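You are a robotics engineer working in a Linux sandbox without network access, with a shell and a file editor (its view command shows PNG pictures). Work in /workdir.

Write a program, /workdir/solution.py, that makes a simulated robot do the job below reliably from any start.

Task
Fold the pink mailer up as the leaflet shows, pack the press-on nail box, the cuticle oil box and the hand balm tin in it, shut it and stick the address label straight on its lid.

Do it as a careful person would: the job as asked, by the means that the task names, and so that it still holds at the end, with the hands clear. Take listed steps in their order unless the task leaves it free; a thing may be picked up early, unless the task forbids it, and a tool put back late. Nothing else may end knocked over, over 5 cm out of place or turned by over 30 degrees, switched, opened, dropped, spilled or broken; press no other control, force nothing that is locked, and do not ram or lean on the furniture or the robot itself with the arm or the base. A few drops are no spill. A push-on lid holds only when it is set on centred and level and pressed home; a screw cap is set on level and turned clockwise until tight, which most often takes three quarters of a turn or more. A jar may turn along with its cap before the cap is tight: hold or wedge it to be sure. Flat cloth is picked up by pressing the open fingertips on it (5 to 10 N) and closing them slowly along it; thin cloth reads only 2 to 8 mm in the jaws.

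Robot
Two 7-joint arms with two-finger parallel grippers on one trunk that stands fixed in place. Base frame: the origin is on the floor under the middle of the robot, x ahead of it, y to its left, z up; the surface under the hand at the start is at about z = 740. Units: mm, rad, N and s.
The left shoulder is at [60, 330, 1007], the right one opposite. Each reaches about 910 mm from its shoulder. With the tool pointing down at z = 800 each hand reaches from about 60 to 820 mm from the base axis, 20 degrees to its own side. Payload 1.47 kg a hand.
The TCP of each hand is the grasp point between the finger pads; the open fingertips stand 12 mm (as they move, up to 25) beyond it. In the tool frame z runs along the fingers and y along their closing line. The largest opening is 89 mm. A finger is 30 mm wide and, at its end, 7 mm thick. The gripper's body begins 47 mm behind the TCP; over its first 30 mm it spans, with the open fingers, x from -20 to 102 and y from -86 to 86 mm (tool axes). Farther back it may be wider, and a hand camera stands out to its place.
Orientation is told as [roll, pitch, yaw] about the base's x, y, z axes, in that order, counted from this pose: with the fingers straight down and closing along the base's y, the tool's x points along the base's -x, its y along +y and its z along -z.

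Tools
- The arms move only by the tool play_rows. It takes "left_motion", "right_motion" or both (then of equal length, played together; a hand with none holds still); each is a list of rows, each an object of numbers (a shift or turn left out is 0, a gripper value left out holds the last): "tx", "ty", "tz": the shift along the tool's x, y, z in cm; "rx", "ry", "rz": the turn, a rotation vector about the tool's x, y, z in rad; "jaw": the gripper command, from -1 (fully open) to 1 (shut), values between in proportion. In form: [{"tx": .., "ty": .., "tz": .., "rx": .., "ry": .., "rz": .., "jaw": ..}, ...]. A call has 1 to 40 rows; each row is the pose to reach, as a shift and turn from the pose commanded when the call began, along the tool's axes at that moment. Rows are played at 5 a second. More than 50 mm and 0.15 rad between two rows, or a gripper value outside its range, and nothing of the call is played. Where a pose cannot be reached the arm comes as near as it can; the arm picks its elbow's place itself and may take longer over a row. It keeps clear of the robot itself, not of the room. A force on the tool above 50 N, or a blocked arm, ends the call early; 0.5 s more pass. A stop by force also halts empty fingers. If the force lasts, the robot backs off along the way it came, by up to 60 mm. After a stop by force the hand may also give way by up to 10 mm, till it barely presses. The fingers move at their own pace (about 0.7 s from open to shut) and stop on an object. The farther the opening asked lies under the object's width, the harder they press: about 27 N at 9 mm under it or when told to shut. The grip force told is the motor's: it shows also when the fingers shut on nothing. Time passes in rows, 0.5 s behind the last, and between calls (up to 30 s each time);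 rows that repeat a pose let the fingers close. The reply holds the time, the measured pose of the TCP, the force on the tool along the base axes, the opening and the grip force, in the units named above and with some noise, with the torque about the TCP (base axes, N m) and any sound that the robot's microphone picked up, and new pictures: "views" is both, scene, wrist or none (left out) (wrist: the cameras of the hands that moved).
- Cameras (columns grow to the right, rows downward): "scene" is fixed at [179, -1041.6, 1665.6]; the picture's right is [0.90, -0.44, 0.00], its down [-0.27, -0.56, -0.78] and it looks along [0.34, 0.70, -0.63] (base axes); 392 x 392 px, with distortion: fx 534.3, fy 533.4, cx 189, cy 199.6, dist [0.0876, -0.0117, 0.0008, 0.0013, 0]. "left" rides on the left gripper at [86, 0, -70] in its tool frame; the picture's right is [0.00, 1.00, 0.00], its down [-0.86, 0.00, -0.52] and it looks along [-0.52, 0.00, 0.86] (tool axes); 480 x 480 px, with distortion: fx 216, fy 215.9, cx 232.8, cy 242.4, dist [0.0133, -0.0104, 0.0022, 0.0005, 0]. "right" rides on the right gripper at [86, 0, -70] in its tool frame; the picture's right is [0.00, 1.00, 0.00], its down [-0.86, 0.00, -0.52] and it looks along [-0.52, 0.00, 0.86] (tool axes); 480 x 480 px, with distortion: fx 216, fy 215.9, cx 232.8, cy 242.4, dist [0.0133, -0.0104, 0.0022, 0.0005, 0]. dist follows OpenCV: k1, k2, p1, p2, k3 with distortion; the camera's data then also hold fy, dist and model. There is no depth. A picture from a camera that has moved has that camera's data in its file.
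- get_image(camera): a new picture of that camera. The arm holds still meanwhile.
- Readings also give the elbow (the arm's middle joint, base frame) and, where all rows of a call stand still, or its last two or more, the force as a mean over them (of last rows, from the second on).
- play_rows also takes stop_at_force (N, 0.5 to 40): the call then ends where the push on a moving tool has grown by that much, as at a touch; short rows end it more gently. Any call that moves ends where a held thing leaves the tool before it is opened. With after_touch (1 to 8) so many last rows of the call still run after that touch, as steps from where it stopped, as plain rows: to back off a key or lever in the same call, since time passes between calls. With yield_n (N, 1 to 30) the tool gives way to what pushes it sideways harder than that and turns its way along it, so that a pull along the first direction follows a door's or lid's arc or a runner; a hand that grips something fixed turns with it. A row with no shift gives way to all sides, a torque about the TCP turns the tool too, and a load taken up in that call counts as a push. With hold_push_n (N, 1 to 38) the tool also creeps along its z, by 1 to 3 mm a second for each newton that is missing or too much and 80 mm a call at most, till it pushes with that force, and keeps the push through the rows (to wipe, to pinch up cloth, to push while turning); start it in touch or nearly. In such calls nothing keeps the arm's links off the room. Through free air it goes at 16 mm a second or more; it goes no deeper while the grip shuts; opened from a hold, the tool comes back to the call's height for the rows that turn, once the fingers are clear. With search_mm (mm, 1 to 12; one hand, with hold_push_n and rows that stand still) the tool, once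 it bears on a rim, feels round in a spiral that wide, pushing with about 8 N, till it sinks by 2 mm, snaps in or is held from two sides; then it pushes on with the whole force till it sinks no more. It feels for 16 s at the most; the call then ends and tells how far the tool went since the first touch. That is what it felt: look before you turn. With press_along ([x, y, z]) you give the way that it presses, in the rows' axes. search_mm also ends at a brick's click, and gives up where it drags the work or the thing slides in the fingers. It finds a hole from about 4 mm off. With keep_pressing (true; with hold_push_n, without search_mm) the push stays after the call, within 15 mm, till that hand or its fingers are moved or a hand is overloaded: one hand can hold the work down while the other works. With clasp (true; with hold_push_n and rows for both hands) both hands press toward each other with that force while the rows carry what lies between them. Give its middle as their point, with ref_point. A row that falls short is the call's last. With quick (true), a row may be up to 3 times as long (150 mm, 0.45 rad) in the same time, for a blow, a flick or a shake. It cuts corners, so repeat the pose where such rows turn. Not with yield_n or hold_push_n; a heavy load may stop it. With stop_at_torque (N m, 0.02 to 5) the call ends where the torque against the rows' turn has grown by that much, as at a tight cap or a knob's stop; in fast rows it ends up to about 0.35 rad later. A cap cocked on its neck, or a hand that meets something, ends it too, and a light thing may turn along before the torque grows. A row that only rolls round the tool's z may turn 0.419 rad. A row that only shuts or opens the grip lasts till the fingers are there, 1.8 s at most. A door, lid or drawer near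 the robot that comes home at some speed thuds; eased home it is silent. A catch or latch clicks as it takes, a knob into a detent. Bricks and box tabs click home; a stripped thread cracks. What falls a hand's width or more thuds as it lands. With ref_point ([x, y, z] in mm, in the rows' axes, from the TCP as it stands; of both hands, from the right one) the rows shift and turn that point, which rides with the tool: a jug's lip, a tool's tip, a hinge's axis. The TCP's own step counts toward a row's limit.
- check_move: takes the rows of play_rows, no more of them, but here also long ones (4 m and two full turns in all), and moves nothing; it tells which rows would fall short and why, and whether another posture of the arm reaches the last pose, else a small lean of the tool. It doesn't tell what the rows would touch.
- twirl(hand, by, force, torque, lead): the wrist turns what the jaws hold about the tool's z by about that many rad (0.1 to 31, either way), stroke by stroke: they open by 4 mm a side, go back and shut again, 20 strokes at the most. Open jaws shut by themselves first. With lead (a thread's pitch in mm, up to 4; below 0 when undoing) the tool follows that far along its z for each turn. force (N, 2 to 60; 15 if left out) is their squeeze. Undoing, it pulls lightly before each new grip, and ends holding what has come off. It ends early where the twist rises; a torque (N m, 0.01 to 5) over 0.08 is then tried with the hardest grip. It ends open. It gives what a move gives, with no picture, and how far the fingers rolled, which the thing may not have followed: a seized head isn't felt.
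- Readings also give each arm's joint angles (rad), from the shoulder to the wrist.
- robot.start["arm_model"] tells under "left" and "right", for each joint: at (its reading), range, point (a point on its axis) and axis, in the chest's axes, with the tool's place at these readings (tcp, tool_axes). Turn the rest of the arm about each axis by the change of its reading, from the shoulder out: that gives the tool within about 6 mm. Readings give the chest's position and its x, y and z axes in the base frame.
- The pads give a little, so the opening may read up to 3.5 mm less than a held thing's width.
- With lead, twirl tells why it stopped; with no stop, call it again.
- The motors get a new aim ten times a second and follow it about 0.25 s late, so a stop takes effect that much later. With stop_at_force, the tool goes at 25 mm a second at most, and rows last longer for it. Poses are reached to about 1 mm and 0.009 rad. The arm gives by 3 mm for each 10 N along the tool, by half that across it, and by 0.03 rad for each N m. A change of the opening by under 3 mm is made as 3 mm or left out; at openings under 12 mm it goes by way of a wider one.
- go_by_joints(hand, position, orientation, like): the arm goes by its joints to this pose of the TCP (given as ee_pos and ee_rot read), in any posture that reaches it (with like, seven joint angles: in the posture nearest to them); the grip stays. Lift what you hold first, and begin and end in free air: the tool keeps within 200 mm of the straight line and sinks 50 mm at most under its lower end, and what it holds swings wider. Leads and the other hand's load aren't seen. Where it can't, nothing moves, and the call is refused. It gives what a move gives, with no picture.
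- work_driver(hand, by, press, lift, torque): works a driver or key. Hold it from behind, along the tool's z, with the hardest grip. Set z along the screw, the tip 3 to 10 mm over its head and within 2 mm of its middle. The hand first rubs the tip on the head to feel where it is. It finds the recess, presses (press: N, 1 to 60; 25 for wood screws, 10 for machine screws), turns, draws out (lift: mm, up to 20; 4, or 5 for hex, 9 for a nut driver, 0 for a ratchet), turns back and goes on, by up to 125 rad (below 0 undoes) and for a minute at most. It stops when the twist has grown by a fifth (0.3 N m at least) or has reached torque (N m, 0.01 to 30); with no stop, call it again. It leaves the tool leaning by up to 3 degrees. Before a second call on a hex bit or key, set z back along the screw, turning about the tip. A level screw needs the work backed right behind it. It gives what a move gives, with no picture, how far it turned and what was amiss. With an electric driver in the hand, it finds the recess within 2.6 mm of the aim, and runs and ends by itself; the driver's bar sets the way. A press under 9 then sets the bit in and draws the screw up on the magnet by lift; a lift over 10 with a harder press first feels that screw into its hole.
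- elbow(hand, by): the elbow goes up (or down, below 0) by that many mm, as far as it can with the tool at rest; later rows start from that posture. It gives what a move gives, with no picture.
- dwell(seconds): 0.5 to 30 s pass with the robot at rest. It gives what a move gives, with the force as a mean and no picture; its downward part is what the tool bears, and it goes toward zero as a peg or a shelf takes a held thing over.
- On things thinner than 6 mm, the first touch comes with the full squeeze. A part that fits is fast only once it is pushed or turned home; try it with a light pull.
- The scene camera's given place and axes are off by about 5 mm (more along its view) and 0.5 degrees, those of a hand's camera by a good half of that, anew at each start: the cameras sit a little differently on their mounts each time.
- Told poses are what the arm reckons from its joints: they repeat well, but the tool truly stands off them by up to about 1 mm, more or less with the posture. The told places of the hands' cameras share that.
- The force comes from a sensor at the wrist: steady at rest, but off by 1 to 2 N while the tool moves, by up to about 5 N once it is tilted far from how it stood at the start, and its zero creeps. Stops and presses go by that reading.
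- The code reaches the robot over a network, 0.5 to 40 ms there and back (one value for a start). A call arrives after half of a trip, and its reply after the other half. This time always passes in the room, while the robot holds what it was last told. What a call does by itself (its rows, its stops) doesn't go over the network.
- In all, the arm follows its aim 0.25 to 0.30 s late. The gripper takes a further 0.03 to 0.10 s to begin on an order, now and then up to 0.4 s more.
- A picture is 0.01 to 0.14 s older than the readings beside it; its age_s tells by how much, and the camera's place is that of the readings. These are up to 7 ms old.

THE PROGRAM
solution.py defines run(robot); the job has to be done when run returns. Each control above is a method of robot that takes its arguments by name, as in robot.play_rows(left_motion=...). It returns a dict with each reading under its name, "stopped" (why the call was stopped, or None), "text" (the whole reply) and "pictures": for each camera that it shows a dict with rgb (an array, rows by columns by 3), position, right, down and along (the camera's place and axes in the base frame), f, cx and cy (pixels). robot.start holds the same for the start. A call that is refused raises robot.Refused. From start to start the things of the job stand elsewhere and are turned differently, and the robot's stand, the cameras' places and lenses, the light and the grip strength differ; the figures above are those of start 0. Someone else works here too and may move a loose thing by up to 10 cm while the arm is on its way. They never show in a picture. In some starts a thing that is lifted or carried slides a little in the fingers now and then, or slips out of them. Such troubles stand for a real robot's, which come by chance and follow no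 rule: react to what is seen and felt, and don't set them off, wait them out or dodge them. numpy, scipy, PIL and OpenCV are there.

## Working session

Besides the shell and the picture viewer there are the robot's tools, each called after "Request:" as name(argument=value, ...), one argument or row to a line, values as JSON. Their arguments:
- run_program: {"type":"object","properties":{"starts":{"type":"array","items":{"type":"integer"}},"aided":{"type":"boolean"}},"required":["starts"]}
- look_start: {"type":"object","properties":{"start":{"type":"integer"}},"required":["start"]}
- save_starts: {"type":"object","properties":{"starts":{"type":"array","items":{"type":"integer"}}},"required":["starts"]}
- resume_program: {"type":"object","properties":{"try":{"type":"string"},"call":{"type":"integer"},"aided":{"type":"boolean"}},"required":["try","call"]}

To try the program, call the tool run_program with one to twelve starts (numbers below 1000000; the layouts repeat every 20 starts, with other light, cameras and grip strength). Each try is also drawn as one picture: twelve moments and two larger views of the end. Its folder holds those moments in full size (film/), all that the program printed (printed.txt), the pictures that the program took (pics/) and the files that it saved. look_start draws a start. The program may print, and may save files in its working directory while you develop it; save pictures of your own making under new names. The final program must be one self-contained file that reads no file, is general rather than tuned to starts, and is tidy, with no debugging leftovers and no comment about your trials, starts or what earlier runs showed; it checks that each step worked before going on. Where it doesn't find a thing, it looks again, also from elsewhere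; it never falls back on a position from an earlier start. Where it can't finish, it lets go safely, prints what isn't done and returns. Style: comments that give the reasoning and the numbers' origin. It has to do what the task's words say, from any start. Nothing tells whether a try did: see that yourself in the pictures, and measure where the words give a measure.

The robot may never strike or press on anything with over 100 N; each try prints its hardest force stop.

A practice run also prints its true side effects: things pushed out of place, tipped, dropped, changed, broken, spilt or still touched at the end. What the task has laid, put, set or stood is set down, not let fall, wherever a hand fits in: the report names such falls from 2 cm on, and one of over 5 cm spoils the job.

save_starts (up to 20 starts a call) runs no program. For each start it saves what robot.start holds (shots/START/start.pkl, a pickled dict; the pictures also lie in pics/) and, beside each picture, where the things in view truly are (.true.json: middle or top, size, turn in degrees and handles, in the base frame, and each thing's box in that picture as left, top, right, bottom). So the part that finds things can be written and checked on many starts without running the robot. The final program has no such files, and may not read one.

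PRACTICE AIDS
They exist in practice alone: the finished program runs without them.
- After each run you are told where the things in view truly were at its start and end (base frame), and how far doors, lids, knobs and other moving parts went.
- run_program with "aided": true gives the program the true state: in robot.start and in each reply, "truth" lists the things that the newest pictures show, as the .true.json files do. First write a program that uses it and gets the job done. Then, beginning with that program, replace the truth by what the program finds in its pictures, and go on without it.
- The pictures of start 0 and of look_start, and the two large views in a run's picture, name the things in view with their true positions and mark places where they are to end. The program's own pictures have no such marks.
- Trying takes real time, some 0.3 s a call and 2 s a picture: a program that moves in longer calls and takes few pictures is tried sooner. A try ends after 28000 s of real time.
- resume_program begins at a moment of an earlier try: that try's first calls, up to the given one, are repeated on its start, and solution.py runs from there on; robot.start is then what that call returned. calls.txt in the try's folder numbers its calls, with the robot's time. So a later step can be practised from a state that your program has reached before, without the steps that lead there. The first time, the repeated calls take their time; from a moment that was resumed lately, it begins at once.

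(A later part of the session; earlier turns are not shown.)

Request:
run_program(
  starts=[83,87,88,96,101,99,100,104,85,92,98,90],
  aided=true,
)

```text
start 83: the program ran to its end; ended at 315 s after 182 calls; force stops 0; side effects: none; picture: runs/078_start83/film.png
truly, at the start (base frame, mm): pink mailer middle [553.0, 11.0, 741.0], turned -81.0 degrees; press-on nail box middle [516.0, 360.0, 748.0], turned -118.0 degrees; pink mailer inside top [557.0, 11.0, 743.0], turned -81.0 degrees; cuticle oil box middle [615.0, 373.0, 750.0], turned -75.0 degrees; hand balm tin middle [713.0, 284.0, 749.0], turned -83.0 degrees; address label middle [553.0, -314.0, 815.0], turned -61.0 degrees; pink mailer left inner wall middle [523.0, 201.0, 741.0], turned to 0.0 degrees (shut 90.0, open 0.0); pink mailer left wall top middle [528.0, 169.0, 741.0], turned to 0.0 degrees (shut 90.0, open 0.0); pink mailer left front ear middle [448.0, 117.0, 741.0], turned to -0.0 degrees (shut 90.0, open 0.0); pink mailer right front ear middle [486.0, -123.0, 741.0], turned to -0.0 degrees (shut 90.0, open 0.0); pink mailer front wall middle [466.0, -3.0, 741.0], turned to 0.0 degrees (shut 90.0, open 0.0); pink mailer left outer wall middle [533.0, 137.0, 741.0], turned to -0.0 degrees (shut 90.0, open 0.0); pink mailer right outer wall middle [573.0, -116.0, 741.0], turned to -0.0 degrees (shut 90.0, open 0.0); pink mailer left back ear middle [620.0, 144.0, 741.0], turned to 0.0 degrees (shut 90.0, open 0.0); pink mailer right wall top middle [578.0, -148.0, 741.0], turned to 0.0 degrees (shut 90.0, open 0.0); pink mailer right inner wall middle [583.0, -180.0, 741.0], turned to 0.0 degrees (shut 90.0, open 0.0)
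truly, at the end (base frame, mm): pink mailer middle [455.0, -6.0, 768.0], turned -95.0 degrees; press-on nail box middle [516.0, 360.0, 748.0], turned -118.0 degrees; pink mailer inside top [459.0, -7.0, 768.0], turned -95.0 degrees; cuticle oil box middle [615.0, 373.0, 750.0], turned -75.0 degrees; hand balm tin middle [713.0, 284.0, 749.0], turned -83.0 degrees; address label middle [553.0, -314.0, 815.0], turned -61.0 degrees; pink mailer right back ear middle [527.0, -111.0, 768.0], turned to 82.7 degrees (shut 90.0, open 0.0); pink mailer right lid wing middle [609.0, -128.0, 769.0], turned to 0.6 degrees (shut 90.0, open 0.0); pink mailer right outer wall middle [444.0, -134.0, 769.0], turned to 0.1 degrees (shut 90.0, open 0.0); pink mailer lid middle [617.0, -19.0, 768.0], turned to 27.1 degrees (shut 90.0, open 0.0); pink mailer right wall top middle [442.0, -167.0, 769.0], turned to 0.0 degrees (shut 90.0, open 0.0); pink mailer right front ear middle [407.0, -100.0, 831.0], turned to 84.3 degrees (shut 90.0, open 0.0); pink mailer back wall middle [537.0, -13.0, 742.0], turned to 26.9 degrees (shut 90.0, open 0.0); pink mailer right inner wall middle [439.0, -199.0, 769.0], turned to 0.0 degrees (shut 90.0, open 0.0); pink mailer tuck flap middle [691.0, -25.0, 806.0], turned to 1.3 degrees (shut 90.0, open 0.0); label feeder middle [598.0, -289.0, 777.0], turned -61.0 degrees
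truly, parts that move: pink mailer left inner wall turns from 90 (shut) to 0 (open) degrees: 0 at the start, 0 to 119 on the way, 58.4 at the end; pink mailer left wall top turns from 90 (shut) to 0 (open) degrees: 0 at the start, 0 to 42.2 on the way, 17.5 at the end; pink mailer left front ear turns from 90 (shut) to 0 (open) degrees: -0 at the start, -0 to 90 on the way, 84.6 at the end; pink mailer right front ear turns from 90 (shut) to 0 (open) degrees: -0 at the start, -0 to 92.5 on the way, 84.3 at the end; pink mailer front wall turns from 90 (shut) to 0 (open) degrees: 0 at the start, -22.9 to 92.3 on the way, 39.9 at the end; pink mailer left outer wall turns from 90 (shut) to 0 (open) degrees: -0 at the start, -1.8 to 90.4 on the way, 40.8 at the end; pink mailer right outer wall turns from 90 (shut) to 0 (open) degrees: -0 at the start, -0 to 0.5 on the way, 0.1 at the end; pink mailer left back ear turns from 90 (shut) to 0 (open) degrees: 0 at the start, 0 to 90.8 on the way, 80.9 at the end
TROUBLE in 5 call 133
Could not roll the left side wall: the left wall did not lock.
TROUBLE in 5 call 161
Could not roll the left side wall: a pose was out of reach.
Could not roll the left side wall: the mailer does not look as it should.
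Not done: roll the left side wall, roll the right side wall, set the tray in place, pack the goods, fold the lid's flaps, shut the lid, lay the label on, press the label down.
END

start 87: the program ran to its end; ended at 595 s after 336 calls; force stops 0; side effects: none; picture: runs/078_start87/film.png
truly, at the start (base frame, mm): pink mailer middle [506.0, 24.0, 741.0], turned -70.0 degrees; press-on nail box middle [443.0, 340.0, 748.0], turned -18.0 degrees; pink mailer inside top [510.0, 26.0, 743.0], turned -70.0 degrees; cuticle oil box middle [549.0, 312.0, 750.0], turned 112.0 degrees; hand balm tin middle [639.0, 301.0, 749.0], turned -82.0 degrees; address label middle [531.0, -294.0, 815.0], turned -85.0 degrees; pink mailer right front ear middle [466.0, -120.0, 741.0], turned to -0.0 degrees (shut 90.0, open 0.0); pink mailer right outer wall middle [551.0, -96.0, 741.0], turned to -0.0 degrees (shut 90.0, open 0.0); pink mailer right wall top middle [562.0, -127.0, 741.0], turned to 0.0 degrees (shut 90.0, open 0.0); pink mailer front wall middle [423.0, -6.0, 741.0], turned to 0.0 degrees (shut 90.0, open 0.0); pink mailer right inner wall middle [573.0, -157.0, 741.0], turned to 0.0 degrees (shut 90.0, open 0.0); label feeder middle [582.0, -290.0, 777.0], turned -85.0 degrees; pink mailer left inner wall middle [439.0, 205.0, 741.0], turned to 0.0 degrees (shut 90.0, open 0.0); pink mailer right back ear middle [630.0, -59.0, 741.0], turned to 0.0 degrees (shut 90.0, open 0.0); pink mailer left wall top middle [450.0, 175.0, 741.0], turned to 0.0 degrees (shut 90.0, open 0.0); pink mailer back wall middle [589.0, 55.0, 741.0], turned to -0.0 degrees (shut 90.0, open 0.0)
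truly, at the end (base frame, mm): pink mailer middle [432.0, -28.0, 741.0], turned -90.0 degrees; press-on nail box middle [431.0, 21.0, 751.0], turned 179.0 degrees; pink mailer inside top [436.0, -28.0, 743.0], turned -90.0 degrees; cuticle oil box middle [437.0, -19.0, 753.0], turned -1.0 degrees; hand balm tin middle [424.0, -73.0, 752.0], turned -59.0 degrees; address label middle [531.0, -294.0, 815.0], turned -85.0 degrees; pink mailer left lid wing middle [437.0, 59.0, 833.0], turned to 91.2 degrees (shut 90.0, open 0.0); pink mailer right lid wing middle [437.0, -110.0, 834.0], turned to 103.1 degrees (shut 90.0, open 0.0); pink mailer left wall top middle [432.0, 67.0, 801.0], turned to 87.5 degrees (shut 90.0, open 0.0); pink mailer right wall top middle [431.0, -123.0, 801.0], turned to 87.0 degrees (shut 90.0, open 0.0); label feeder middle [582.0, -290.0, 777.0], turned -85.0 degrees; pink mailer left outer wall middle [432.0, 71.0, 771.0], turned to 89.5 degrees (shut 90.0, open 0.0); pink mailer right outer wall middle [431.0, -126.0, 771.0], turned to 89.5 degrees (shut 90.0, open 0.0); pink mailer left inner wall middle [432.0, 64.0, 772.0], turned to 91.8 degrees (shut 90.0, open 0.0); pink mailer right inner wall middle [431.0, -119.0, 772.0], turned to 92.3 degrees (shut 90.0, open 0.0); pink mailer tuck flap middle [396.0, -27.0, 880.0], turned to 76.9 degrees (shut 90.0, open 0.0)
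truly, parts that move: pink mailer right front ear turns from 90 (shut) to 0 (open) degrees: -0 at the start, -0 to 90.8 on the way, 89.5 at the end; pink mailer right outer wall turns from 90 (shut) to 0 (open) degrees: -0 at the start, -0 to 90.4 on the way, 89.5 at the end; pink mailer right wall top turns from 90 (shut) to 0 (open) degrees: 0 at the start, 0 to 98.3 on the way, 87 at the end; pink mailer front wall turns from 90 (shut) to 0 (open) degrees: 0 at the start, -23 to 92.3 on the way, 89.5 at the end; pink mailer right inner wall turns from 90 (shut) to 0 (open) degrees: 0 at the start, 0 to 101.1 on the way, 92.3 at the end; pink mailer left inner wall turns from 90 (shut) to 0 (open) degrees: 0 at the start, 0 to 100.7 on the way, 91.8 at the end; pink mailer right back ear turns from 90 (shut) to 0 (open) degrees: 0 at the start, -0.5 to 90.5 on the way, 89.5 at the end; pink mailer left wall top turns from 90 (shut) to 0 (open) degrees: 0 at the start, 0 to 98.2 on the way, 87.5 at the end
TROUBLE in 10 call 268
Could not shut the lid: the lid did not stay shut.
TROUBLE in 9 call 296
Could not fold the lid's flaps: the lid's wing could not be squeezed flat.
TROUBLE in 9 call 311
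Could not fold the lid's flaps: the lid could not be gripped.
TROUBLE in 9 call 328
Could not fold the lid's flaps: the lid could not be gripped.
Not done: fold the lid's flaps, shut the lid, lay the label on, press the label down.
END

start 88: the program ran to its end; ended at 565 s after 296 calls; force stops 0; side effects: none; picture: runs/078_start88/film.png
truly, at the start (base frame, mm): pink mailer middle [502.0, -87.0, 741.0], turned -93.0 degrees; press-on nail box middle [469.0, 211.0, 748.0], turned -91.0 degrees; pink mailer inside top [506.0, -87.0, 743.0], turned -93.0 degrees; cuticle oil box middle [577.0, 215.0, 750.0], turned -66.0 degrees; hand balm tin middle [638.0, 133.0, 749.0], turned -90.0 degrees; address label middle [537.0, -437.0, 815.0], turned -92.0 degrees; pink mailer right outer wall middle [496.0, -214.0, 741.0], turned to -0.0 degrees (shut 90.0, open 0.0); pink mailer right wall top middle [494.0, -247.0, 741.0], turned to 0.0 degrees (shut 90.0, open 0.0); pink mailer right front ear middle [409.0, -203.0, 741.0], turned to -0.0 degrees (shut 90.0, open 0.0); pink mailer right inner wall middle [492.0, -279.0, 741.0], turned to 0.0 degrees (shut 90.0, open 0.0); pink mailer right back ear middle [583.0, -212.0, 741.0], turned to 0.0 degrees (shut 90.0, open 0.0); pink mailer front wall middle [414.0, -82.0, 741.0], turned to 0.0 degrees (shut 90.0, open 0.0); pink mailer back wall middle [591.0, -91.0, 741.0], turned to -0.0 degrees (shut 90.0, open 0.0); pink mailer right lid wing middle [673.0, -204.0, 741.0], turned to 0.0 degrees (shut 90.0, open 0.0); pink mailer left inner wall middle [512.0, 106.0, 741.0], turned to 0.0 degrees (shut 90.0, open 0.0); pink mailer lid middle [677.0, -95.0, 741.0], turned to -0.0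 degrees (shut 90.0, open 0.0)
truly, at the end (base frame, mm): pink mailer middle [455.0, -117.0, 741.0], turned -90.0 degrees; address label middle [457.0, -138.0, 800.0], turned -91.0 degrees; pink mailer right wall top middle [455.0, -212.0, 801.0], turned to 88.4 degrees (shut 90.0, open 0.0); label feeder middle [588.0, -438.0, 777.0], turned -92.0 degrees; pink mailer left wall top middle [456.0, -22.0, 801.0], turned to 85.3 degrees (shut 90.0, open 0.0); pink mailer right outer wall middle [455.0, -216.0, 771.0], turned to 89.5 degrees (shut 90.0, open 0.0); pink mailer right inner wall middle [455.0, -208.0, 772.0], turned to 90.9 degrees (shut 90.0, open 0.0); pink mailer left outer wall middle [456.0, -18.0, 771.0], turned to 89.5 degrees (shut 90.0, open 0.0); pink mailer right lid wing middle [455.0, -199.0, 777.0], turned to 103.2 degrees (shut 90.0, open 0.0); pink mailer left inner wall middle [456.0, -26.0, 772.0], turned to 94.0 degrees (shut 90.0, open 0.0); pink mailer left lid wing middle [456.0, -30.0, 776.0], turned to 91.2 degrees (shut 90.0, open 0.0); pink mailer lid middle [456.0, -117.0, 798.0], turned to 91.5 degrees (shut 90.0, open 0.0); pink mailer front wall middle [396.0, -117.0, 771.0], turned to 89.4 degrees (shut 90.0, open 0.0); pink mailer tuck flap middle [399.0, -117.0, 770.0], turned to 88.1 degrees (shut 90.0, open 0.0); pink mailer back wall middle [514.0, -117.0, 771.0], turned to 90.8 degrees (shut 90.0, open 0.0)
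truly, parts that move: pink mailer right outer wall turns from 90 (shut) to 0 (open) degrees: -0 at the start, -0 to 90.4 on the way, 89.5 at the end; pink mailer right wall top turns from 90 (shut) to 0 (open) degrees: 0 at the start, 0 to 99 on the way, 88.4 at the end; pink mailer right front ear turns from 90 (shut) to 0 (open) degrees: -0 at the start, -0 to 91.1 on the way, 89.5 at the end; pink mailer right inner wall turns from 90 (shut) to 0 (open) degrees: 0 at the start, 0 to 100.7 on the way, 90.9 at the end; pink mailer right back ear turns from 90 (shut) to 0 (open) degrees: 0 at the start, 0 to 90.8 on the way, 89.5 at the end; pink mailer front wall turns from 90 (shut) to 0 (open) degrees: 0 at the start, -23.3 to 91.9 on the way, 89.4 at the end; pink mailer back wall turns from 90 (shut) to 0 (open) degrees: -0 at the start, -0 to 138.1 on the way, 90.8 at the end; pink mailer right lid wing turns from 90 (shut) to 0 (open) degrees: 0 at the start, -2 to 172 on the way, 103.2 at the end
END

start 96: the program ran to its end; ended at 556 s after 292 calls; force stops 0; side effects: none; picture: runs/078_start96/film.png
truly, at the start (base frame, mm): pink mailer middle [496.0, 41.0, 741.0], turned -95.0 degrees; press-on nail box middle [462.0, 344.0, 748.0], turned 173.0 degrees; pink mailer inside top [500.0, 40.0, 743.0], turned -95.0 degrees; cuticle oil box middle [575.0, 414.0, 750.0], turned -143.0 degrees; hand balm tin middle [626.0, 315.0, 749.0], turned -91.0 degrees; address label middle [517.0, -253.0, 815.0], turned -77.0 degrees; pink mailer right wall top middle [480.0, -119.0, 741.0], turned to 0.0 degrees (shut 90.0, open 0.0); pink mailer right outer wall middle [483.0, -87.0, 741.0], turned to -0.0 degrees (shut 90.0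, open 0.0); pink mailer right inner wall middle [477.0, -151.0, 741.0], turned to 0.0 degrees (shut 90.0, open 0.0); pink mailer right front ear middle [397.0, -71.0, 741.0], turned to -0.0 degrees (shut 90.0, open 0.0); pink mailer right back ear middle [571.0, -88.0, 741.0], turned to 0.0 degrees (shut 90.0, open 0.0); label feeder middle [567.0, -242.0, 777.0], turned -77.0 degrees; pink mailer front wall middle [408.0, 49.0, 741.0], turned to 0.0 degrees (shut 90.0, open 0.0); pink mailer back wall middle [584.0, 32.0, 741.0], turned to -0.0 degrees (shut 90.0, open 0.0); pink mailer left inner wall middle [514.0, 233.0, 741.0], turned to 0.0 degrees (shut 90.0, open 0.0); pink mailer left wall top middle [511.0, 201.0, 741.0], turned to 0.0 degrees (shut 90.0, open 0.0)
truly, at the end (base frame, mm): pink mailer middle [427.0, 18.0, 741.0], turned -91.0 degrees; address label middle [428.0, -3.0, 801.0], turned -90.0 degrees; pink mailer right wall top middle [426.0, -77.0, 801.0], turned to 88.2 degrees (shut 90.0, open 0.0); pink mailer left wall top middle [428.0, 113.0, 801.0], turned to 86.4 degrees (shut 90.0, open 0.0); label feeder middle [567.0, -242.0, 777.0], turned -77.0 degrees; pink mailer right outer wall middle [426.0, -80.0, 771.0], turned to 89.5 degrees (shut 90.0, open 0.0); pink mailer left outer wall middle [428.0, 117.0, 771.0], turned to 89.5 degrees (shut 90.0, open 0.0); pink mailer right inner wall middle [426.0, -73.0, 772.0], turned to 91.1 degrees (shut 90.0, open 0.0); pink mailer right lid wing middle [426.0, -64.0, 777.0], turned to 103.2 degrees (shut 90.0, open 0.0); pink mailer left inner wall middle [428.0, 110.0, 772.0], turned to 92.8 degrees (shut 90.0, open 0.0); pink mailer left lid wing middle [428.0, 104.0, 776.0], turned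 to 92.0 degrees (shut 90.0, open 0.0); pink mailer lid middle [427.0, 18.0, 798.0], turned to 91.2 degrees (shut 90.0, open 0.0); pink mailer front wall middle [367.0, 19.0, 771.0], turned to 89.3 degrees (shut 90.0, open 0.0); pink mailer tuck flap middle [370.0, 19.0, 770.0], turned to 88.3 degrees (shut 90.0, open 0.0); pink mailer back wall middle [485.0, 18.0, 771.0], turned to 91.1 degrees (shut 90.0, open 0.0)
truly, parts that move: pink mailer right wall top turns from 90 (shut) to 0 (open) degrees: 0 at the start, 0 to 98.8 on the way, 88.2 at the end; pink mailer right outer wall turns from 90 (shut) to 0 (open) degrees: -0 at the start, -0 to 90.4 on the way, 89.5 at the end; pink mailer right inner wall turns from 90 (shut) to 0 (open) degrees: 0 at the start, 0 to 100.3 on the way, 91.1 at the end; pink mailer right front ear turns from 90 (shut) to 0 (open) degrees: -0 at the start, -0 to 91.1 on the way, 89.5 at the end; pink mailer right back ear turns from 90 (shut) to 0 (open) degrees: 0 at the start, -0.2 to 90.9 on the way, 89.5 at the end; pink mailer front wall turns from 90 (shut) to 0 (open) degrees: 0 at the start, -22.1 to 92.4 on the way, 89.3 at the end; pink mailer back wall turns from 90 (shut) to 0 (open) degrees: -0 at the start, -0 to 115.7 on the way, 91.1 at the end; pink mailer left inner wall turns from 90 (shut) to 0 (open) degrees: 0 at the start, 0 to 100.4 on the way, 92.8 at the end
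END

start 101: the program ran to its end; ended at 470 s after 274 calls; force stops 0; side effects: none; picture: runs/078_start101/film.png
truly, at the start (base frame, mm): pink mailer middle [591.0, -167.0, 741.0], turned -109.0 degrees; press-on nail box middle [573.0, 176.0, 748.0], turned 54.0 degrees; pink mailer inside top [595.0, -168.0, 743.0], turned -109.0 degrees; cuticle oil box middle [668.0, 158.0, 750.0], turned -67.0 degrees; hand balm tin middle [765.0, 102.0, 749.0], turned -95.0 degrees; address label middle [614.0, -435.0, 815.0], turned -96.0 degrees; pink mailer left front ear middle [549.0, -23.0, 741.0], turned to -0.0 degrees (shut 90.0, open 0.0); pink mailer right front ear middle [469.0, -252.0, 741.0], turned to -0.0 degrees (shut 90.0, open 0.0); pink mailer left inner wall middle [656.0, 16.0, 741.0], turned to 0.0 degrees (shut 90.0, open 0.0); pink mailer right wall top middle [538.0, -318.0, 741.0], turned to 0.0 degrees (shut 90.0, open 0.0); pink mailer right outer wall middle [549.0, -287.0, 741.0], turned to -0.0 degrees (shut 90.0, open 0.0); pink mailer front wall middle [508.0, -137.0, 741.0], turned to 0.0 degrees (shut 90.0, open 0.0); pink mailer left wall top middle [645.0, -15.0, 741.0], turned to 0.0 degrees (shut 90.0, open 0.0); pink mailer right inner wall middle [527.0, -349.0, 741.0], turned to 0.0 degrees (shut 90.0, open 0.0); pink mailer left outer wall middle [634.0, -46.0, 741.0], turned to -0.0 degrees (shut 90.0, open 0.0); pink mailer right back ear middle [634.0, -310.0, 741.0], turned to 0.0 degrees (shut 90.0, open 0.0)
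truly, at the end (base frame, mm): pink mailer middle [497.0, -154.0, 741.0], turned -90.0 degrees; press-on nail box middle [501.0, -107.0, 751.0], turned -1.0 degrees; pink mailer inside top [501.0, -154.0, 743.0], turned -90.0 degrees; cuticle oil box middle [503.0, -146.0, 753.0], turned 179.0 degrees; hand balm tin middle [496.0, -194.0, 752.0], turned -70.0 degrees; address label middle [614.0, -435.0, 815.0], turned -96.0 degrees; pink mailer left lid wing middle [562.0, -45.0, 859.0], turned to 0.1 degrees (shut 90.0, open 0.0); pink mailer right lid wing middle [564.0, -262.0, 859.0], turned to -0.8 degrees (shut 90.0, open 0.0); pink mailer left wall top middle [496.0, -59.0, 801.0], turned to 84.3 degrees (shut 90.0, open 0.0); pink mailer right wall top middle [497.0, -249.0, 801.0], turned to 88.0 degrees (shut 90.0, open 0.0); label feeder middle [664.0, -440.0, 777.0], turned -96.0 degrees; pink mailer left outer wall middle [496.0, -56.0, 771.0], turned to 89.5 degrees (shut 90.0, open 0.0); pink mailer right outer wall middle [497.0, -253.0, 771.0], turned to 89.5 degrees (shut 90.0, open 0.0); pink mailer left front ear middle [463.0, -59.0, 770.0], turned to 89.5 degrees (shut 90.0, open 0.0); pink mailer left inner wall middle [496.0, -63.0, 772.0], turned to 95.0 degrees (shut 90.0, open 0.0); pink mailer right inner wall middle [497.0, -246.0, 772.0], turned to 91.3 degrees (shut 90.0, open 0.0)
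truly, parts that move: pink mailer left front ear turns from 90 (shut) to 0 (open) degrees: -0 at the start, -0 to 90.1 on the way, 89.5 at the end; pink mailer right front ear turns from 90 (shut) to 0 (open) degrees: -0 at the start, -0 to 90.7 on the way, 89.5 at the end; pink mailer left inner wall turns from 90 (shut) to 0 (open) degrees: 0 at the start, 0 to 101 on the way, 95 at the end; pink mailer right wall top turns from 90 (shut) to 0 (open) degrees: 0 at the start, 0 to 99.3 on the way, 88 at the end; pink mailer right outer wall turns from 90 (shut) to 0 (open) degrees: -0 at the start, -0 to 90.4 on the way, 89.5 at the end; pink mailer front wall turns from 90 (shut) to 0 (open) degrees: 0 at the start, -23 to 92.3 on the way, 89.3 at the end; pink mailer left wall top turns from 90 (shut) to 0 (open) degrees: 0 at the start, 0 to 98.3 on the way, 84.3 at the end; pink mailer right inner wall turns from 90 (shut) to 0 (open) degrees: 0 at the start, 0 to 99.9 on the way, 91.3 at the end
TROUBLE in 8 call 225
Could not pack the goods: the hand balm tin was not found.
TROUBLE in 8 call 246
Could not pack the goods: the hand balm tin was not found.
TROUBLE in 8 call 267
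Could not pack the goods: the hand balm tin was not found.
Not done: pack the goods, fold the lid's flaps, shut the lid, lay the label on, press the label down.
END

start 99: the program ran to its end; ended at 562 s after 297 calls; force stops 0; side effects: none; picture: runs/078_start99/film.png
truly, at the start (base frame, mm): pink mailer middle [507.0, -167.0, 741.0], turned -57.0 degrees; press-on nail box middle [451.0, 178.0, 748.0], turned 115.0 degrees; pink mailer inside top [510.0, -165.0, 743.0], turned -57.0 degrees; cuticle oil box middle [555.0, 234.0, 750.0], turned 9.0 degrees; hand balm tin middle [639.0, 122.0, 749.0], turned -96.0 degrees; address label middle [482.0, -438.0, 815.0], turned -100.0 degrees; pink mailer left inner wall middle [401.0, -6.0, 741.0], turned to 0.0 degrees (shut 90.0, open 0.0); pink mailer left back ear middle [513.0, -18.0, 741.0], turned to 0.0 degrees (shut 90.0, open 0.0); pink mailer left wall top middle [419.0, -33.0, 741.0], turned to 0.0 degrees (shut 90.0, open 0.0); pink mailer left outer wall middle [437.0, -60.0, 741.0], turned to -0.0 degrees (shut 90.0, open 0.0); pink mailer left lid wing middle [595.0, 20.0, 741.0], turned to 0.0 degrees (shut 90.0, open 0.0); pink mailer front wall middle [433.0, -216.0, 741.0], turned to 0.0 degrees (shut 90.0, open 0.0); pink mailer left front ear middle [367.0, -114.0, 741.0], turned to -0.0 degrees (shut 90.0, open 0.0); pink mailer back wall middle [581.0, -119.0, 741.0], turned to -0.0 degrees (shut 90.0, open 0.0); pink mailer right front ear middle [500.0, -317.0, 741.0], turned to -0.0 degrees (shut 90.0, open 0.0); pink mailer lid middle [654.0, -72.0, 741.0], turned to -0.0 degrees (shut 90.0, open 0.0)
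truly, at the end (base frame, mm): pink mailer middle [407.0, -152.0, 741.0], turned -90.0 degrees; address label middle [409.0, -173.0, 800.0], turned -91.0 degrees; label feeder middle [533.0, -446.0, 777.0], turned -100.0 degrees; pink mailer right wall top middle [407.0, -248.0, 801.0], turned to 90.3 degrees (shut 90.0, open 0.0); pink mailer left wall top middle [406.0, -57.0, 801.0], turned to 86.8 degrees (shut 90.0, open 0.0); pink mailer right outer wall middle [408.0, -251.0, 771.0], turned to 89.5 degrees (shut 90.0, open 0.0); pink mailer left outer wall middle [406.0, -54.0, 771.0], turned to 89.5 degrees (shut 90.0, open 0.0); pink mailer right inner wall middle [407.0, -244.0, 771.0], turned to 89.0 degrees (shut 90.0, open 0.0); pink mailer left inner wall middle [406.0, -61.0, 772.0], turned to 92.5 degrees (shut 90.0, open 0.0); pink mailer left lid wing middle [407.0, -66.0, 776.0], turned to 92.0 degrees (shut 90.0, open 0.0); pink mailer right lid wing middle [408.0, -234.0, 777.0], turned to 103.2 degrees (shut 90.0, open 0.0); pink mailer lid middle [408.0, -152.0, 798.0], turned to 91.4 degrees (shut 90.0, open 0.0); pink mailer front wall middle [348.0, -153.0, 771.0], turned to 89.4 degrees (shut 90.0, open 0.0); pink mailer tuck flap middle [351.0, -153.0, 770.0], turned to 88.1 degrees (shut 90.0, open 0.0); pink mailer back wall middle [465.0, -152.0, 771.0], turned to 90.9 degrees (shut 90.0, open 0.0)
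truly, parts that move: pink mailer left inner wall turns from 90 (shut) to 0 (open) degrees: 0 at the start, 0 to 100.6 on the way, 92.5 at the end; pink mailer left back ear turns from 90 (shut) to 0 (open) degrees: 0 at the start, -0.5 to 90.1 on the way, 89.5 at the end; pink mailer left wall top turns from 90 (shut) to 0 (open) degrees: 0 at the start, 0 to 98.1 on the way, 86.8 at the end; pink mailer left outer wall turns from 90 (shut) to 0 (open) degrees: -0 at the start, -2 to 90.4 on the way, 89.5 at the end; pink mailer left lid wing turns from 90 (shut) to 0 (open) degrees: 0 at the start, -1.2 to 172 on the way, 92 at the end; pink mailer front wall turns from 90 (shut) to 0 (open) degrees: 0 at the start, -24.2 to 92.3 on the way, 89.4 at the end; pink mailer left front ear turns from 90 (shut) to 0 (open) degrees: -0 at the start, -0 to 90.1 on the way, 89.5 at the end; pink mailer back wall turns from 90 (shut) to 0 (open) degrees: -0 at the start, -0 to 138 on the way, 90.9 at the end
END

start 100: the program ran to its end; ended at 550 s after 294 calls; force stops 0; side effects: none; picture: runs/078_start100/film.png
truly, at the start (base frame, mm): pink mailer middle [543.0, -113.0, 741.0], turned -74.0 degrees; press-on nail box middle [511.0, 213.0, 748.0], turned -100.0 degrees; pink mailer inside top [546.0, -112.0, 743.0], turned -74.0 degrees; cuticle oil box middle [623.0, 210.0, 750.0], turned 48.0 degrees; hand balm tin middle [696.0, 126.0, 749.0], turned -86.0 degrees; address label middle [532.0, -436.0, 815.0], turned -99.0 degrees; pink mailer front wall middle [458.0, -138.0, 741.0], turned to 0.0 degrees (shut 90.0, open 0.0); pink mailer right front ear middle [493.0, -254.0, 741.0], turned to -0.0 degrees (shut 90.0,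 open 0.0); pink mailer left front ear middle [425.0, -21.0, 741.0], turned to -0.0 degrees (shut 90.0, open 0.0); pink mailer right outer wall middle [579.0, -236.0, 741.0], turned to -0.0 degrees (shut 90.0, open 0.0); pink mailer right wall top middle [588.0, -267.0, 741.0], turned to 0.0 degrees (shut 90.0, open 0.0); pink mailer right inner wall middle [597.0, -298.0, 741.0], turned to 0.0 degrees (shut 90.0, open 0.0); pink mailer left outer wall middle [507.0, 10.0, 741.0], turned to -0.0 degrees (shut 90.0, open 0.0); pink mailer back wall middle [628.0, -88.0, 741.0], turned to -0.0 degrees (shut 90.0, open 0.0); pink mailer left wall top middle [497.0, 41.0, 741.0], turned to 0.0 degrees (shut 90.0, open 0.0); pink mailer right back ear middle [660.0, -205.0, 741.0], turned to 0.0 degrees (shut 90.0, open 0.0)
truly, at the end (base frame, mm): pink mailer middle [451.0, -116.0, 741.0], turned -89.0 degrees; address label middle [452.0, -137.0, 800.0], turned -89.0 degrees; label feeder middle [583.0, -443.0, 777.0], turned -99.0 degrees; pink mailer right wall top middle [453.0, -211.0, 801.0], turned to 86.5 degrees (shut 90.0, open 0.0); pink mailer left wall top middle [449.0, -21.0, 801.0], turned to 86.9 degrees (shut 90.0, open 0.0); pink mailer right outer wall middle [453.0, -214.0, 771.0], turned to 89.5 degrees (shut 90.0, open 0.0); pink mailer left outer wall middle [449.0, -17.0, 771.0], turned to 89.5 degrees (shut 90.0, open 0.0); pink mailer right inner wall middle [453.0, -207.0, 772.0], turned to 92.8 degrees (shut 90.0, open 0.0); pink mailer left lid wing middle [450.0, -29.0, 776.0], turned to 91.5 degrees (shut 90.0, open 0.0); pink mailer left inner wall middle [449.0, -24.0, 772.0], turned to 92.4 degrees (shut 90.0, open 0.0); pink mailer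 right lid wing middle [453.0, -198.0, 777.0], turned to 103.2 degrees (shut 90.0, open 0.0); pink mailer lid middle [452.0, -116.0, 798.0], turned to 91.4 degrees (shut 90.0, open 0.0); pink mailer front wall middle [392.0, -117.0, 771.0], turned to 89.4 degrees (shut 90.0, open 0.0); pink mailer tuck flap middle [395.0, -117.0, 770.0], turned to 88.2 degrees (shut 90.0, open 0.0); pink mailer back wall middle [510.0, -115.0, 771.0], turned to 90.9 degrees (shut 90.0, open 0.0)
truly, parts that move: pink mailer front wall turns from 90 (shut) to 0 (open) degrees: 0 at the start, -22.7 to 91.7 on the way, 89.4 at the end; pink mailer right front ear turns from 90 (shut) to 0 (open) degrees: -0 at the start, -0 to 90.8 on the way, 89.5 at the end; pink mailer left front ear turns from 90 (shut) to 0 (open) degrees: -0 at the start, -0 to 90.1 on the way, 89.5 at the end; pink mailer right outer wall turns from 90 (shut) to 0 (open) degrees: -0 at the start, -0 to 90.4 on the way, 89.5 at the end; pink mailer right wall top turns from 90 (shut) to 0 (open) degrees: 0 at the start, 0 to 99.2 on the way, 86.5 at the end; pink mailer right inner wall turns from 90 (shut) to 0 (open) degrees: 0 at the start, 0 to 100.3 on the way, 92.8 at the end; pink mailer left outer wall turns from 90 (shut) to 0 (open) degrees: -0 at the start, -2.2 to 90.4 on the way, 89.5 at the end; pink mailer back wall turns from 90 (shut) to 0 (open) degrees: -0 at the start, -0 to 137.8 on the way, 90.9 at the end
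END

start 104: the program ran to its end; ended at 550 s after 296 calls; force stops 0; side effects: none; picture: runs/078_start104/film.png
truly, at the start (base frame, mm): pink mailer middle [552.0, -115.0, 741.0], turned -78.0 degrees; press-on nail box middle [544.0, 143.0, 748.0], turned 173.0 degrees; pink mailer inside top [555.0, -114.0, 743.0], turned -78.0 degrees; cuticle oil box middle [630.0, 234.0, 750.0], turned -120.0 degrees; hand balm tin middle [706.0, 119.0, 749.0], turned -99.0 degrees; address label middle [558.0, -429.0, 815.0], turned -95.0 degrees; label feeder middle [609.0, -434.0, 777.0], turned -95.0 degrees; pink mailer right inner wall middle [591.0, -304.0, 741.0], turned to 0.0 degrees (shut 90.0, open 0.0); pink mailer right wall top middle [585.0, -272.0, 741.0], turned to 0.0 degrees (shut 90.0, open 0.0); pink mailer right front ear middle [491.0, -251.0, 741.0], turned to -0.0 degrees (shut 90.0, open 0.0); pink mailer right outer wall middle [578.0, -240.0, 741.0], turned to -0.0 degrees (shut 90.0, open 0.0); pink mailer left inner wall middle [512.0, 74.0, 741.0], turned to 0.0 degrees (shut 90.0, open 0.0); pink mailer right back ear middle [662.0, -215.0, 741.0], turned to 0.0 degrees (shut 90.0, open 0.0); pink mailer left wall top middle [518.0, 43.0, 741.0], turned to 0.0 degrees (shut 90.0, open 0.0); pink mailer left front ear middle [441.0, -14.0, 741.0], turned to -0.0 degrees (shut 90.0, open 0.0); pink mailer left outer wall middle [525.0, 11.0, 741.0], turned to -0.0 degrees (shut 90.0, open 0.0)
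truly, at the end (base frame, mm): pink mailer middle [445.0, -175.0, 741.0], turned -89.0 degrees; address label middle [448.0, -197.0, 800.0], turned -89.0 degrees; pink mailer right wall top middle [447.0, -270.0, 801.0], turned to 89.7 degrees (shut 90.0, open 0.0); pink mailer left wall top middle [444.0, -80.0, 801.0], turned to 87.4 degrees (shut 90.0, open 0.0); label feeder middle [609.0, -433.0, 777.0], turned -95.0 degrees; pink mailer right outer wall middle [447.0, -273.0, 771.0], turned to 89.5 degrees (shut 90.0, open 0.0); pink mailer left outer wall middle [444.0, -76.0, 771.0], turned to 89.5 degrees (shut 90.0, open 0.0); pink mailer right inner wall middle [447.0, -266.0, 772.0], turned to 89.6 degrees (shut 90.0, open 0.0); pink mailer left inner wall middle [444.0, -83.0, 772.0], turned to 91.9 degrees (shut 90.0, open 0.0); pink mailer left lid wing middle [444.0, -89.0, 776.0], turned to 92.2 degrees (shut 90.0, open 0.0); pink mailer right lid wing middle [447.0, -257.0, 777.0], turned to 103.2 degrees (shut 90.0, open 0.0); pink mailer lid middle [446.0, -175.0, 798.0], turned to 91.4 degrees (shut 90.0, open 0.0); pink mailer front wall middle [386.0, -176.0, 771.0], turned to 89.4 degrees (shut 90.0, open 0.0); pink mailer tuck flap middle [389.0, -176.0, 770.0], turned to 88.1 degrees (shut 90.0, open 0.0); pink mailer back wall middle [504.0, -174.0, 771.0], turned to 90.9 degrees (shut 90.0, open 0.0)
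truly, parts that move: pink mailer right inner wall turns from 90 (shut) to 0 (open) degrees: 0 at the start, 0 to 100.5 on the way, 89.6 at the end; pink mailer right wall top turns from 90 (shut) to 0 (open) degrees: 0 at the start, 0 to 98.9 on the way, 89.7 at the end; pink mailer right front ear turns from 90 (shut) to 0 (open) degrees: -0 at the start, -0 to 91 on the way, 89.5 at the end; pink mailer right outer wall turns from 90 (shut) to 0 (open) degrees: -0 at the start, -0 to 90.4 on the way, 89.5 at the end; pink mailer left inner wall turns from 90 (shut) to 0 (open) degrees: 0 at the start, 0 to 100.3 on the way, 91.9 at the end; pink mailer right back ear turns from 90 (shut) to 0 (open) degrees: 0 at the start, 0 to 90.8 on the way, 89.5 at the end; pink mailer left wall top turns from 90 (shut) to 0 (open) degrees: 0 at the start, 0 to 99.2 on the way, 87.4 at the end; pink mailer left front ear turns from 90 (shut) to 0 (open) degrees: -0 at the start, -0 to 90.1 on the way, 89.5 at the end
END

start 85: the program ran to its end; ended at 562 s after 292 calls; force stops 0; side effects: none; picture: runs/078_start85/film.png
truly, at the start (base frame, mm): pink mailer middle [541.0, 91.0, 741.0], turned -83.0 degrees; press-on nail box middle [512.0, 423.0, 748.0], turned 52.0 degrees; pink mailer inside top [545.0, 91.0, 743.0], turned -83.0 degrees; cuticle oil box middle [616.0, 423.0, 750.0], turned 5.0 degrees; hand balm tin middle [719.0, 356.0, 749.0], turned -84.0 degrees; address label middle [590.0, -250.0, 815.0], turned -82.0 degrees; pink mailer right front ear middle [468.0, -39.0, 741.0], turned to -0.0 degrees (shut 90.0, open 0.0); pink mailer left inner wall middle [519.0, 283.0, 741.0], turned to 0.0 degrees (shut 90.0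, open 0.0); pink mailer right wall top middle [559.0, -69.0, 741.0], turned to 0.0 degrees (shut 90.0, open 0.0); pink mailer right outer wall middle [555.0, -36.0, 741.0], turned to -0.0 degrees (shut 90.0, open 0.0); pink mailer right inner wall middle [563.0, -101.0, 741.0], turned to 0.0 degrees (shut 90.0, open 0.0); pink mailer left wall top middle [523.0, 251.0, 741.0], turned to 0.0 degrees (shut 90.0, open 0.0); pink mailer left front ear middle [440.0, 201.0, 741.0], turned to -0.0 degrees (shut 90.0, open 0.0); pink mailer left outer wall middle [526.0, 218.0, 741.0], turned to -0.0 degrees (shut 90.0, open 0.0); pink mailer front wall middle [453.0, 81.0, 741.0], turned to 0.0 degrees (shut 90.0, open 0.0); pink mailer right back ear middle [641.0, -20.0, 741.0], turned to 0.0 degrees (shut 90.0, open 0.0)
truly, at the end (base frame, mm): pink mailer middle [450.0, -61.0, 741.0], turned -90.0 degrees; address label middle [451.0, -81.0, 800.0], turned -90.0 degrees; pink mailer right wall top middle [451.0, -156.0, 801.0], turned to 90.0 degrees (shut 90.0, open 0.0); pink mailer left wall top middle [449.0, 34.0, 801.0], turned to 88.0 degrees (shut 90.0, open 0.0); pink mailer right outer wall middle [451.0, -160.0, 771.0], turned to 89.5 degrees (shut 90.0, open 0.0); pink mailer left outer wall middle [449.0, 38.0, 771.0], turned to 89.5 degrees (shut 90.0, open 0.0); pink mailer left inner wall middle [450.0, 30.0, 772.0], turned to 91.3 degrees (shut 90.0, open 0.0); pink mailer left lid wing middle [450.0, 25.0, 776.0], turned to 92.0 degrees (shut 90.0, open 0.0); pink mailer right inner wall middle [451.0, -152.0, 771.0], turned to 89.3 degrees (shut 90.0, open 0.0); pink mailer right lid wing middle [451.0, -143.0, 777.0], turned to 103.2 degrees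 (shut 90.0, open 0.0); label feeder middle [641.0, -242.0, 777.0], turned -82.0 degrees; pink mailer lid middle [450.0, -61.0, 798.0], turned to 91.2 degrees (shut 90.0, open 0.0); pink mailer front wall middle [391.0, -61.0, 771.0], turned to 89.3 degrees (shut 90.0, open 0.0); pink mailer tuck flap middle [394.0, -61.0, 770.0], turned to 88.4 degrees (shut 90.0, open 0.0); pink mailer back wall middle [508.0, -61.0, 771.0], turned to 91.1 degrees (shut 90.0, open 0.0)
truly, parts that move: pink mailer right front ear turns from 90 (shut) to 0 (open) degrees: -0 at the start, -0 to 91.1 on the way, 89.5 at the end; pink mailer left inner wall turns from 90 (shut) to 0 (open) degrees: 0 at the start, 0 to 100.2 on the way, 91.3 at the end; pink mailer right wall top turns from 90 (shut) to 0 (open) degrees: 0 at the start, 0 to 98.8 on the way, 90 at the end; pink mailer right outer wall turns from 90 (shut) to 0 (open) degrees: -0 at the start, -0 to 90.4 on the way, 89.5 at the end; pink mailer right inner wall turns from 90 (shut) to 0 (open) degrees: 0 at the start, 0 to 100.7 on the way, 89.3 at the end; pink mailer left wall top turns from 90 (shut) to 0 (open) degrees: 0 at the start, 0 to 99 on the way, 88 at the end; pink mailer left front ear turns from 90 (shut) to 0 (open) degrees: -0 at the start, -0 to 90.1 on the way, 89.5 at the end; pink mailer left outer wall turns from 90 (shut) to 0 (open) degrees: -0 at the start, -1.8 to 90.4 on the way, 89.5 at the end
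END

start 92: the program ran to its end; ended at 644 s after 342 calls; force stops 1, the hardest at 62 N; side effects: none; picture: runs/078_start92/film.png
truly, at the start (base frame, mm): pink mailer middle [487.0, -73.0, 741.0], turned -73.0 degrees; press-on nail box middle [515.0, 199.0, 748.0], turned -177.0 degrees; pink mailer inside top [490.0, -72.0, 743.0], turned -73.0 degrees; cuticle oil box middle [571.0, 279.0, 750.0], turned -37.0 degrees; hand balm tin middle [663.0, 185.0, 749.0], turned -95.0 degrees; address label middle [524.0, -391.0, 815.0], turned -86.0 degrees; pink mailer front wall middle [402.0, -100.0, 741.0], turned to 0.0 degrees (shut 90.0, open 0.0); pink mailer right front ear middle [440.0, -215.0, 741.0], turned to -0.0 degrees (shut 90.0, open 0.0); pink mailer right outer wall middle [525.0, -196.0, 741.0], turned to -0.0 degrees (shut 90.0, open 0.0); pink mailer right wall top middle [535.0, -227.0, 741.0], turned to 0.0 degrees (shut 90.0, open 0.0); pink mailer back wall middle [571.0, -47.0, 741.0], turned to -0.0 degrees (shut 90.0, open 0.0); pink mailer right inner wall middle [544.0, -258.0, 741.0], turned to 0.0 degrees (shut 90.0, open 0.0); pink mailer left inner wall middle [429.0, 111.0, 741.0], turned to 0.0 degrees (shut 90.0, open 0.0); pink mailer right back ear middle [606.0, -163.0, 741.0], turned to 0.0 degrees (shut 90.0, open 0.0); pink mailer left front ear middle [367.0, 16.0, 741.0], turned to -0.0 degrees (shut 90.0, open 0.0); pink mailer left wall top middle [438.0, 80.0, 741.0], turned to 0.0 degrees (shut 90.0, open 0.0)
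truly, at the end (base frame, mm): pink mailer middle [451.0, -116.0, 741.0], turned -90.0 degrees; address label middle [453.0, -137.0, 800.0], turned -91.0 degrees; label feeder middle [575.0, -388.0, 777.0], turned -86.0 degrees; pink mailer right wall top middle [451.0, -211.0, 801.0], turned to 88.2 degrees (shut 90.0, open 0.0); pink mailer left wall top middle [451.0, -21.0, 801.0], turned to 86.5 degrees (shut 90.0, open 0.0); pink mailer right outer wall middle [451.0, -215.0, 771.0], turned to 89.5 degrees (shut 90.0, open 0.0); pink mailer left outer wall middle [451.0, -17.0, 771.0], turned to 89.5 degrees (shut 90.0, open 0.0); pink mailer right inner wall middle [451.0, -207.0, 772.0], turned to 91.1 degrees (shut 90.0, open 0.0); pink mailer left inner wall middle [451.0, -25.0, 772.0], turned to 92.8 degrees (shut 90.0, open 0.0); pink mailer left lid wing middle [451.0, -30.0, 776.0], turned to 91.9 degrees (shut 90.0, open 0.0); pink mailer lid middle [452.0, -116.0, 798.0], turned to 91.4 degrees (shut 90.0, open 0.0); pink mailer front wall middle [392.0, -116.0, 771.0], turned to 89.4 degrees (shut 90.0, open 0.0); pink mailer tuck flap middle [395.0, -116.0, 770.0], turned to 88.1 degrees (shut 90.0, open 0.0); pink mailer back wall middle [510.0, -116.0, 771.0], turned to 90.9 degrees (shut 90.0, open 0.0)
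truly, parts that move: pink mailer front wall turns from 90 (shut) to 0 (open) degrees: 0 at the start, -21.9 to 92.3 on the way, 89.4 at the end; pink mailer right front ear turns from 90 (shut) to 0 (open) degrees: -0 at the start, -0 to 91.3 on the way, 89.5 at the end; pink mailer right outer wall turns from 90 (shut) to 0 (open) degrees: -0 at the start, -0 to 90.4 on the way, 89.5 at the end; pink mailer right wall top turns from 90 (shut) to 0 (open) degrees: 0 at the start, 0 to 98.5 on the way, 88.2 at the end; pink mailer back wall turns from 90 (shut) to 0 (open) degrees: -0 at the start, -0 to 137.7 on the way, 90.9 at the end; pink mailer right inner wall turns from 90 (shut) to 0 (open) degrees: 0 at the start, 0 to 100.8 on the way, 91.1 at the end; pink mailer left inner wall turns from 90 (shut) to 0 (open) degrees: 0 at the start, 0 to 100 on the way, 92.8 at the end; pink mailer right back ear turns from 90 (shut) to 0 (open) degrees: 0 at the start, -0.1 to 90.9 on the way, 89.5 at the end
TROUBLE in 5 call 114
Could not roll the left side wall: a move was stopped: stopped in row 8 (right hand): the force on the tool passed its limit at 62 N (the readings are from after the stop); the commanded pose is now the measured one.
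END

start 98: the program ran to its end; ended at 563 s after 294 calls; force stops 0; side effects: none; picture: runs/078_start98/film.png
truly, at the start (base frame, mm): pink mailer middle [488.0, 1.0, 741.0], turned -76.0 degrees; press-on nail box middle [475.0, 316.0, 748.0], turned -123.0 degrees; pink mailer inside top [492.0, 2.0, 743.0], turned -76.0 degrees; cuticle oil box middle [562.0, 262.0, 750.0], turned -83.0 degrees; hand balm tin middle [631.0, 247.0, 749.0], turned -81.0 degrees; address label middle [484.0, -355.0, 815.0], turned -74.0 degrees; pink mailer left inner wall middle [440.0, 188.0, 741.0], turned to 0.0 degrees (shut 90.0, open 0.0); pink mailer left wall top middle [448.0, 157.0, 741.0], turned to 0.0 degrees (shut 90.0, open 0.0); pink mailer left outer wall middle [456.0, 125.0, 741.0], turned to -0.0 degrees (shut 90.0, open 0.0); pink mailer left back ear middle [543.0, 140.0, 741.0], turned to 0.0 degrees (shut 90.0, open 0.0); pink mailer right front ear middle [434.0, -138.0, 741.0], turned to -0.0 degrees (shut 90.0, open 0.0); pink mailer left front ear middle [374.0, 97.0, 741.0], turned to -0.0 degrees (shut 90.0, open 0.0); pink mailer right outer wall middle [520.0, -123.0, 741.0], turned to -0.0 degrees (shut 90.0, open 0.0); pink mailer right wall top middle [528.0, -154.0, 741.0], turned to 0.0 degrees (shut 90.0, open 0.0); pink mailer left lid wing middle [632.0, 150.0, 741.0], turned to 0.0 degrees (shut 90.0, open 0.0); pink mailer front wall middle [403.0, -21.0, 741.0], turned to 0.0 degrees (shut 90.0, open 0.0)
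truly, at the end (base frame, mm): pink mailer middle [404.0, -63.0, 741.0], turned -90.0 degrees; address label middle [405.0, -85.0, 800.0], turned -90.0 degrees; label feeder middle [533.0, -341.0, 777.0], turned -74.0 degrees; pink mailer left wall top middle [404.0, 32.0, 801.0], turned to 87.5 degrees (shut 90.0, open 0.0); pink mailer right wall top middle [405.0, -158.0, 801.0], turned to 84.5 degrees (shut 90.0, open 0.0); pink mailer left outer wall middle [404.0, 35.0, 771.0], turned to 89.5 degrees (shut 90.0, open 0.0); pink mailer right outer wall middle [405.0, -162.0, 771.0], turned to 89.6 degrees (shut 90.0, open 0.0); pink mailer left inner wall middle [404.0, 28.0, 772.0], turned to 91.8 degrees (shut 90.0, open 0.0); pink mailer left lid wing middle [404.0, 23.0, 776.0], turned to 91.9 degrees (shut 90.0, open 0.0); pink mailer right inner wall middle [405.0, -155.0, 772.0], turned to 94.8 degrees (shut 90.0, open 0.0); pink mailer lid middle [405.0, -63.0, 798.0], turned to 91.3 degrees (shut 90.0, open 0.0); pink mailer front wall middle [345.0, -63.0, 771.0], turned to 89.4 degrees (shut 90.0, open 0.0); pink mailer tuck flap middle [348.0, -63.0, 770.0], turned to 88.3 degrees (shut 90.0, open 0.0); pink mailer back wall middle [463.0, -63.0, 771.0], turned to 91.0 degrees (shut 90.0, open 0.0)
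truly, parts that move: pink mailer left inner wall turns from 90 (shut) to 0 (open) degrees: 0 at the start, 0 to 100.5 on the way, 91.8 at the end; pink mailer left wall top turns from 90 (shut) to 0 (open) degrees: 0 at the start, 0 to 98.3 on the way, 87.5 at the end; pink mailer left outer wall turns from 90 (shut) to 0 (open) degrees: -0 at the start, -2 to 90.4 on the way, 89.5 at the end; pink mailer left back ear turns from 90 (shut) to 0 (open) degrees: 0 at the start, 0 to 90.1 on the way, 89.5 at the end; pink mailer right front ear turns from 90 (shut) to 0 (open) degrees: -0 at the start, -0 to 91.4 on the way, 89.5 at the end; pink mailer left front ear turns from 90 (shut) to 0 (open) degrees: -0 at the start, -0 to 90.1 on the way, 89.5 at the end; pink mailer right outer wall turns from 90 (shut) to 0 (open) degrees: -0 at the start, -0 to 90.4 on the way, 89.6 at the end; pink mailer right wall top turns from 90 (shut) to 0 (open) degrees: 0 at the start, 0 to 99.1 on the way, 84.5 at the end
END

start 90: the program ran to its end; ended at 556 s after 308 calls; force stops 1, the hardest at 50 N; side effects: none; picture: runs/078_start90/film.png
truly, at the start (base frame, mm): pink mailer middle [592.0, -117.0, 741.0], turned -112.0 degrees; press-on nail box middle [588.0, 176.0, 748.0], turned -103.0 degrees; pink mailer inside top [596.0, -119.0, 743.0], turned -112.0 degrees; cuticle oil box middle [664.0, 184.0, 750.0], turned -82.0 degrees; hand balm tin middle [737.0, 144.0, 749.0], turned -86.0 degrees; address label middle [656.0, -427.0, 815.0], turned -103.0 degrees; pink mailer right front ear middle [466.0, -197.0, 741.0], turned to -0.0 degrees (shut 90.0, open 0.0); pink mailer left front ear middle [557.0, 28.0, 741.0],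 turned to -0.0 degrees (shut 90.0, open 0.0); pink mailer right outer wall middle [544.0, -236.0, 741.0], turned to -0.0 degrees (shut 90.0, open 0.0); pink mailer right wall top middle [532.0, -266.0, 741.0], turned to 0.0 degrees (shut 90.0, open 0.0); pink mailer front wall middle [510.0, -84.0, 741.0], turned to 0.0 degrees (shut 90.0, open 0.0); pink mailer right inner wall middle [520.0, -296.0, 741.0], turned to 0.0 degrees (shut 90.0, open 0.0); pink mailer left wall top middle [652.0, 32.0, 741.0], turned to 0.0 degrees (shut 90.0, open 0.0); pink mailer left inner wall middle [664.0, 62.0, 741.0], turned to 0.0 degrees (shut 90.0, open 0.0); pink mailer left outer wall middle [640.0, 2.0, 741.0], turned to -0.0 degrees (shut 90.0, open 0.0); pink mailer right back ear middle [627.0, -262.0, 741.0], turned to 0.0 degrees (shut 90.0, open 0.0)
truly, at the end (base frame, mm): pink mailer middle [502.0, -161.0, 741.0], turned -90.0 degrees; address label middle [505.0, -181.0, 800.0], turned -91.0 degrees; pink mailer right wall top middle [502.0, -256.0, 801.0], turned to 87.3 degrees (shut 90.0, open 0.0); pink mailer left wall top middle [503.0, -66.0, 801.0], turned to 86.1 degrees (shut 90.0, open 0.0); pink mailer right outer wall middle [502.0, -259.0, 771.0], turned to 89.5 degrees (shut 90.0, open 0.0); pink mailer left outer wall middle [503.0, -62.0, 771.0], turned to 89.5 degrees (shut 90.0, open 0.0); pink mailer right inner wall middle [502.0, -252.0, 772.0], turned to 92.0 degrees (shut 90.0, open 0.0); pink mailer left inner wall middle [503.0, -69.0, 772.0], turned to 93.2 degrees (shut 90.0, open 0.0); pink mailer left lid wing middle [503.0, -74.0, 776.0], turned to 91.9 degrees (shut 90.0, open 0.0); pink mailer right lid wing middle [502.0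, -243.0, 777.0], turned to 103.2 degrees (shut 90.0, open 0.0); label feeder middle [706.0, -438.0, 777.0], turned -103.0 degrees; pink mailer lid middle [503.0, -161.0, 798.0], turned to 91.4 degrees (shut 90.0, open 0.0); pink mailer front wall middle [443.0, -160.0, 771.0], turned to 89.5 degrees (shut 90.0, open 0.0); pink mailer tuck flap middle [446.0, -160.0, 770.0], turned to 88.1 degrees (shut 90.0, open 0.0); pink mailer back wall middle [561.0, -161.0, 771.0], turned to 90.8 degrees (shut 90.0, open 0.0)
truly, parts that move: pink mailer right front ear turns from 90 (shut) to 0 (open) degrees: -0 at the start, -0 to 91.1 on the way, 89.5 at the end; pink mailer left front ear turns from 90 (shut) to 0 (open) degrees: -0 at the start, -0 to 90.1 on the way, 89.5 at the end; pink mailer right outer wall turns from 90 (shut) to 0 (open) degrees: -0 at the start, -0 to 90.4 on the way, 89.5 at the end; pink mailer right wall top turns from 90 (shut) to 0 (open) degrees: 0 at the start, 0 to 99.3 on the way, 87.3 at the end; pink mailer front wall turns from 90 (shut) to 0 (open) degrees: 0 at the start, -26.1 to 91.2 on the way, 89.5 at the end; pink mailer right inner wall turns from 90 (shut) to 0 (open) degrees: 0 at the start, 0 to 100.5 on the way, 92 at the end; pink mailer left wall top turns from 90 (shut) to 0 (open) degrees: 0 at the start, 0 to 99 on the way, 86.1 at the end; pink mailer left inner wall turns from 90 (shut) to 0 (open) degrees: 0 at the start, 0 to 100.3 on the way, 93.2 at the end
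TROUBLE in 1 call 21
Could not raise the front wall: a move was stopped: stopped in row 3 (left hand): the force on the tool passed its limit at 50 N (the readings are from after the stop); the commanded pose is now the measured one.
END
```

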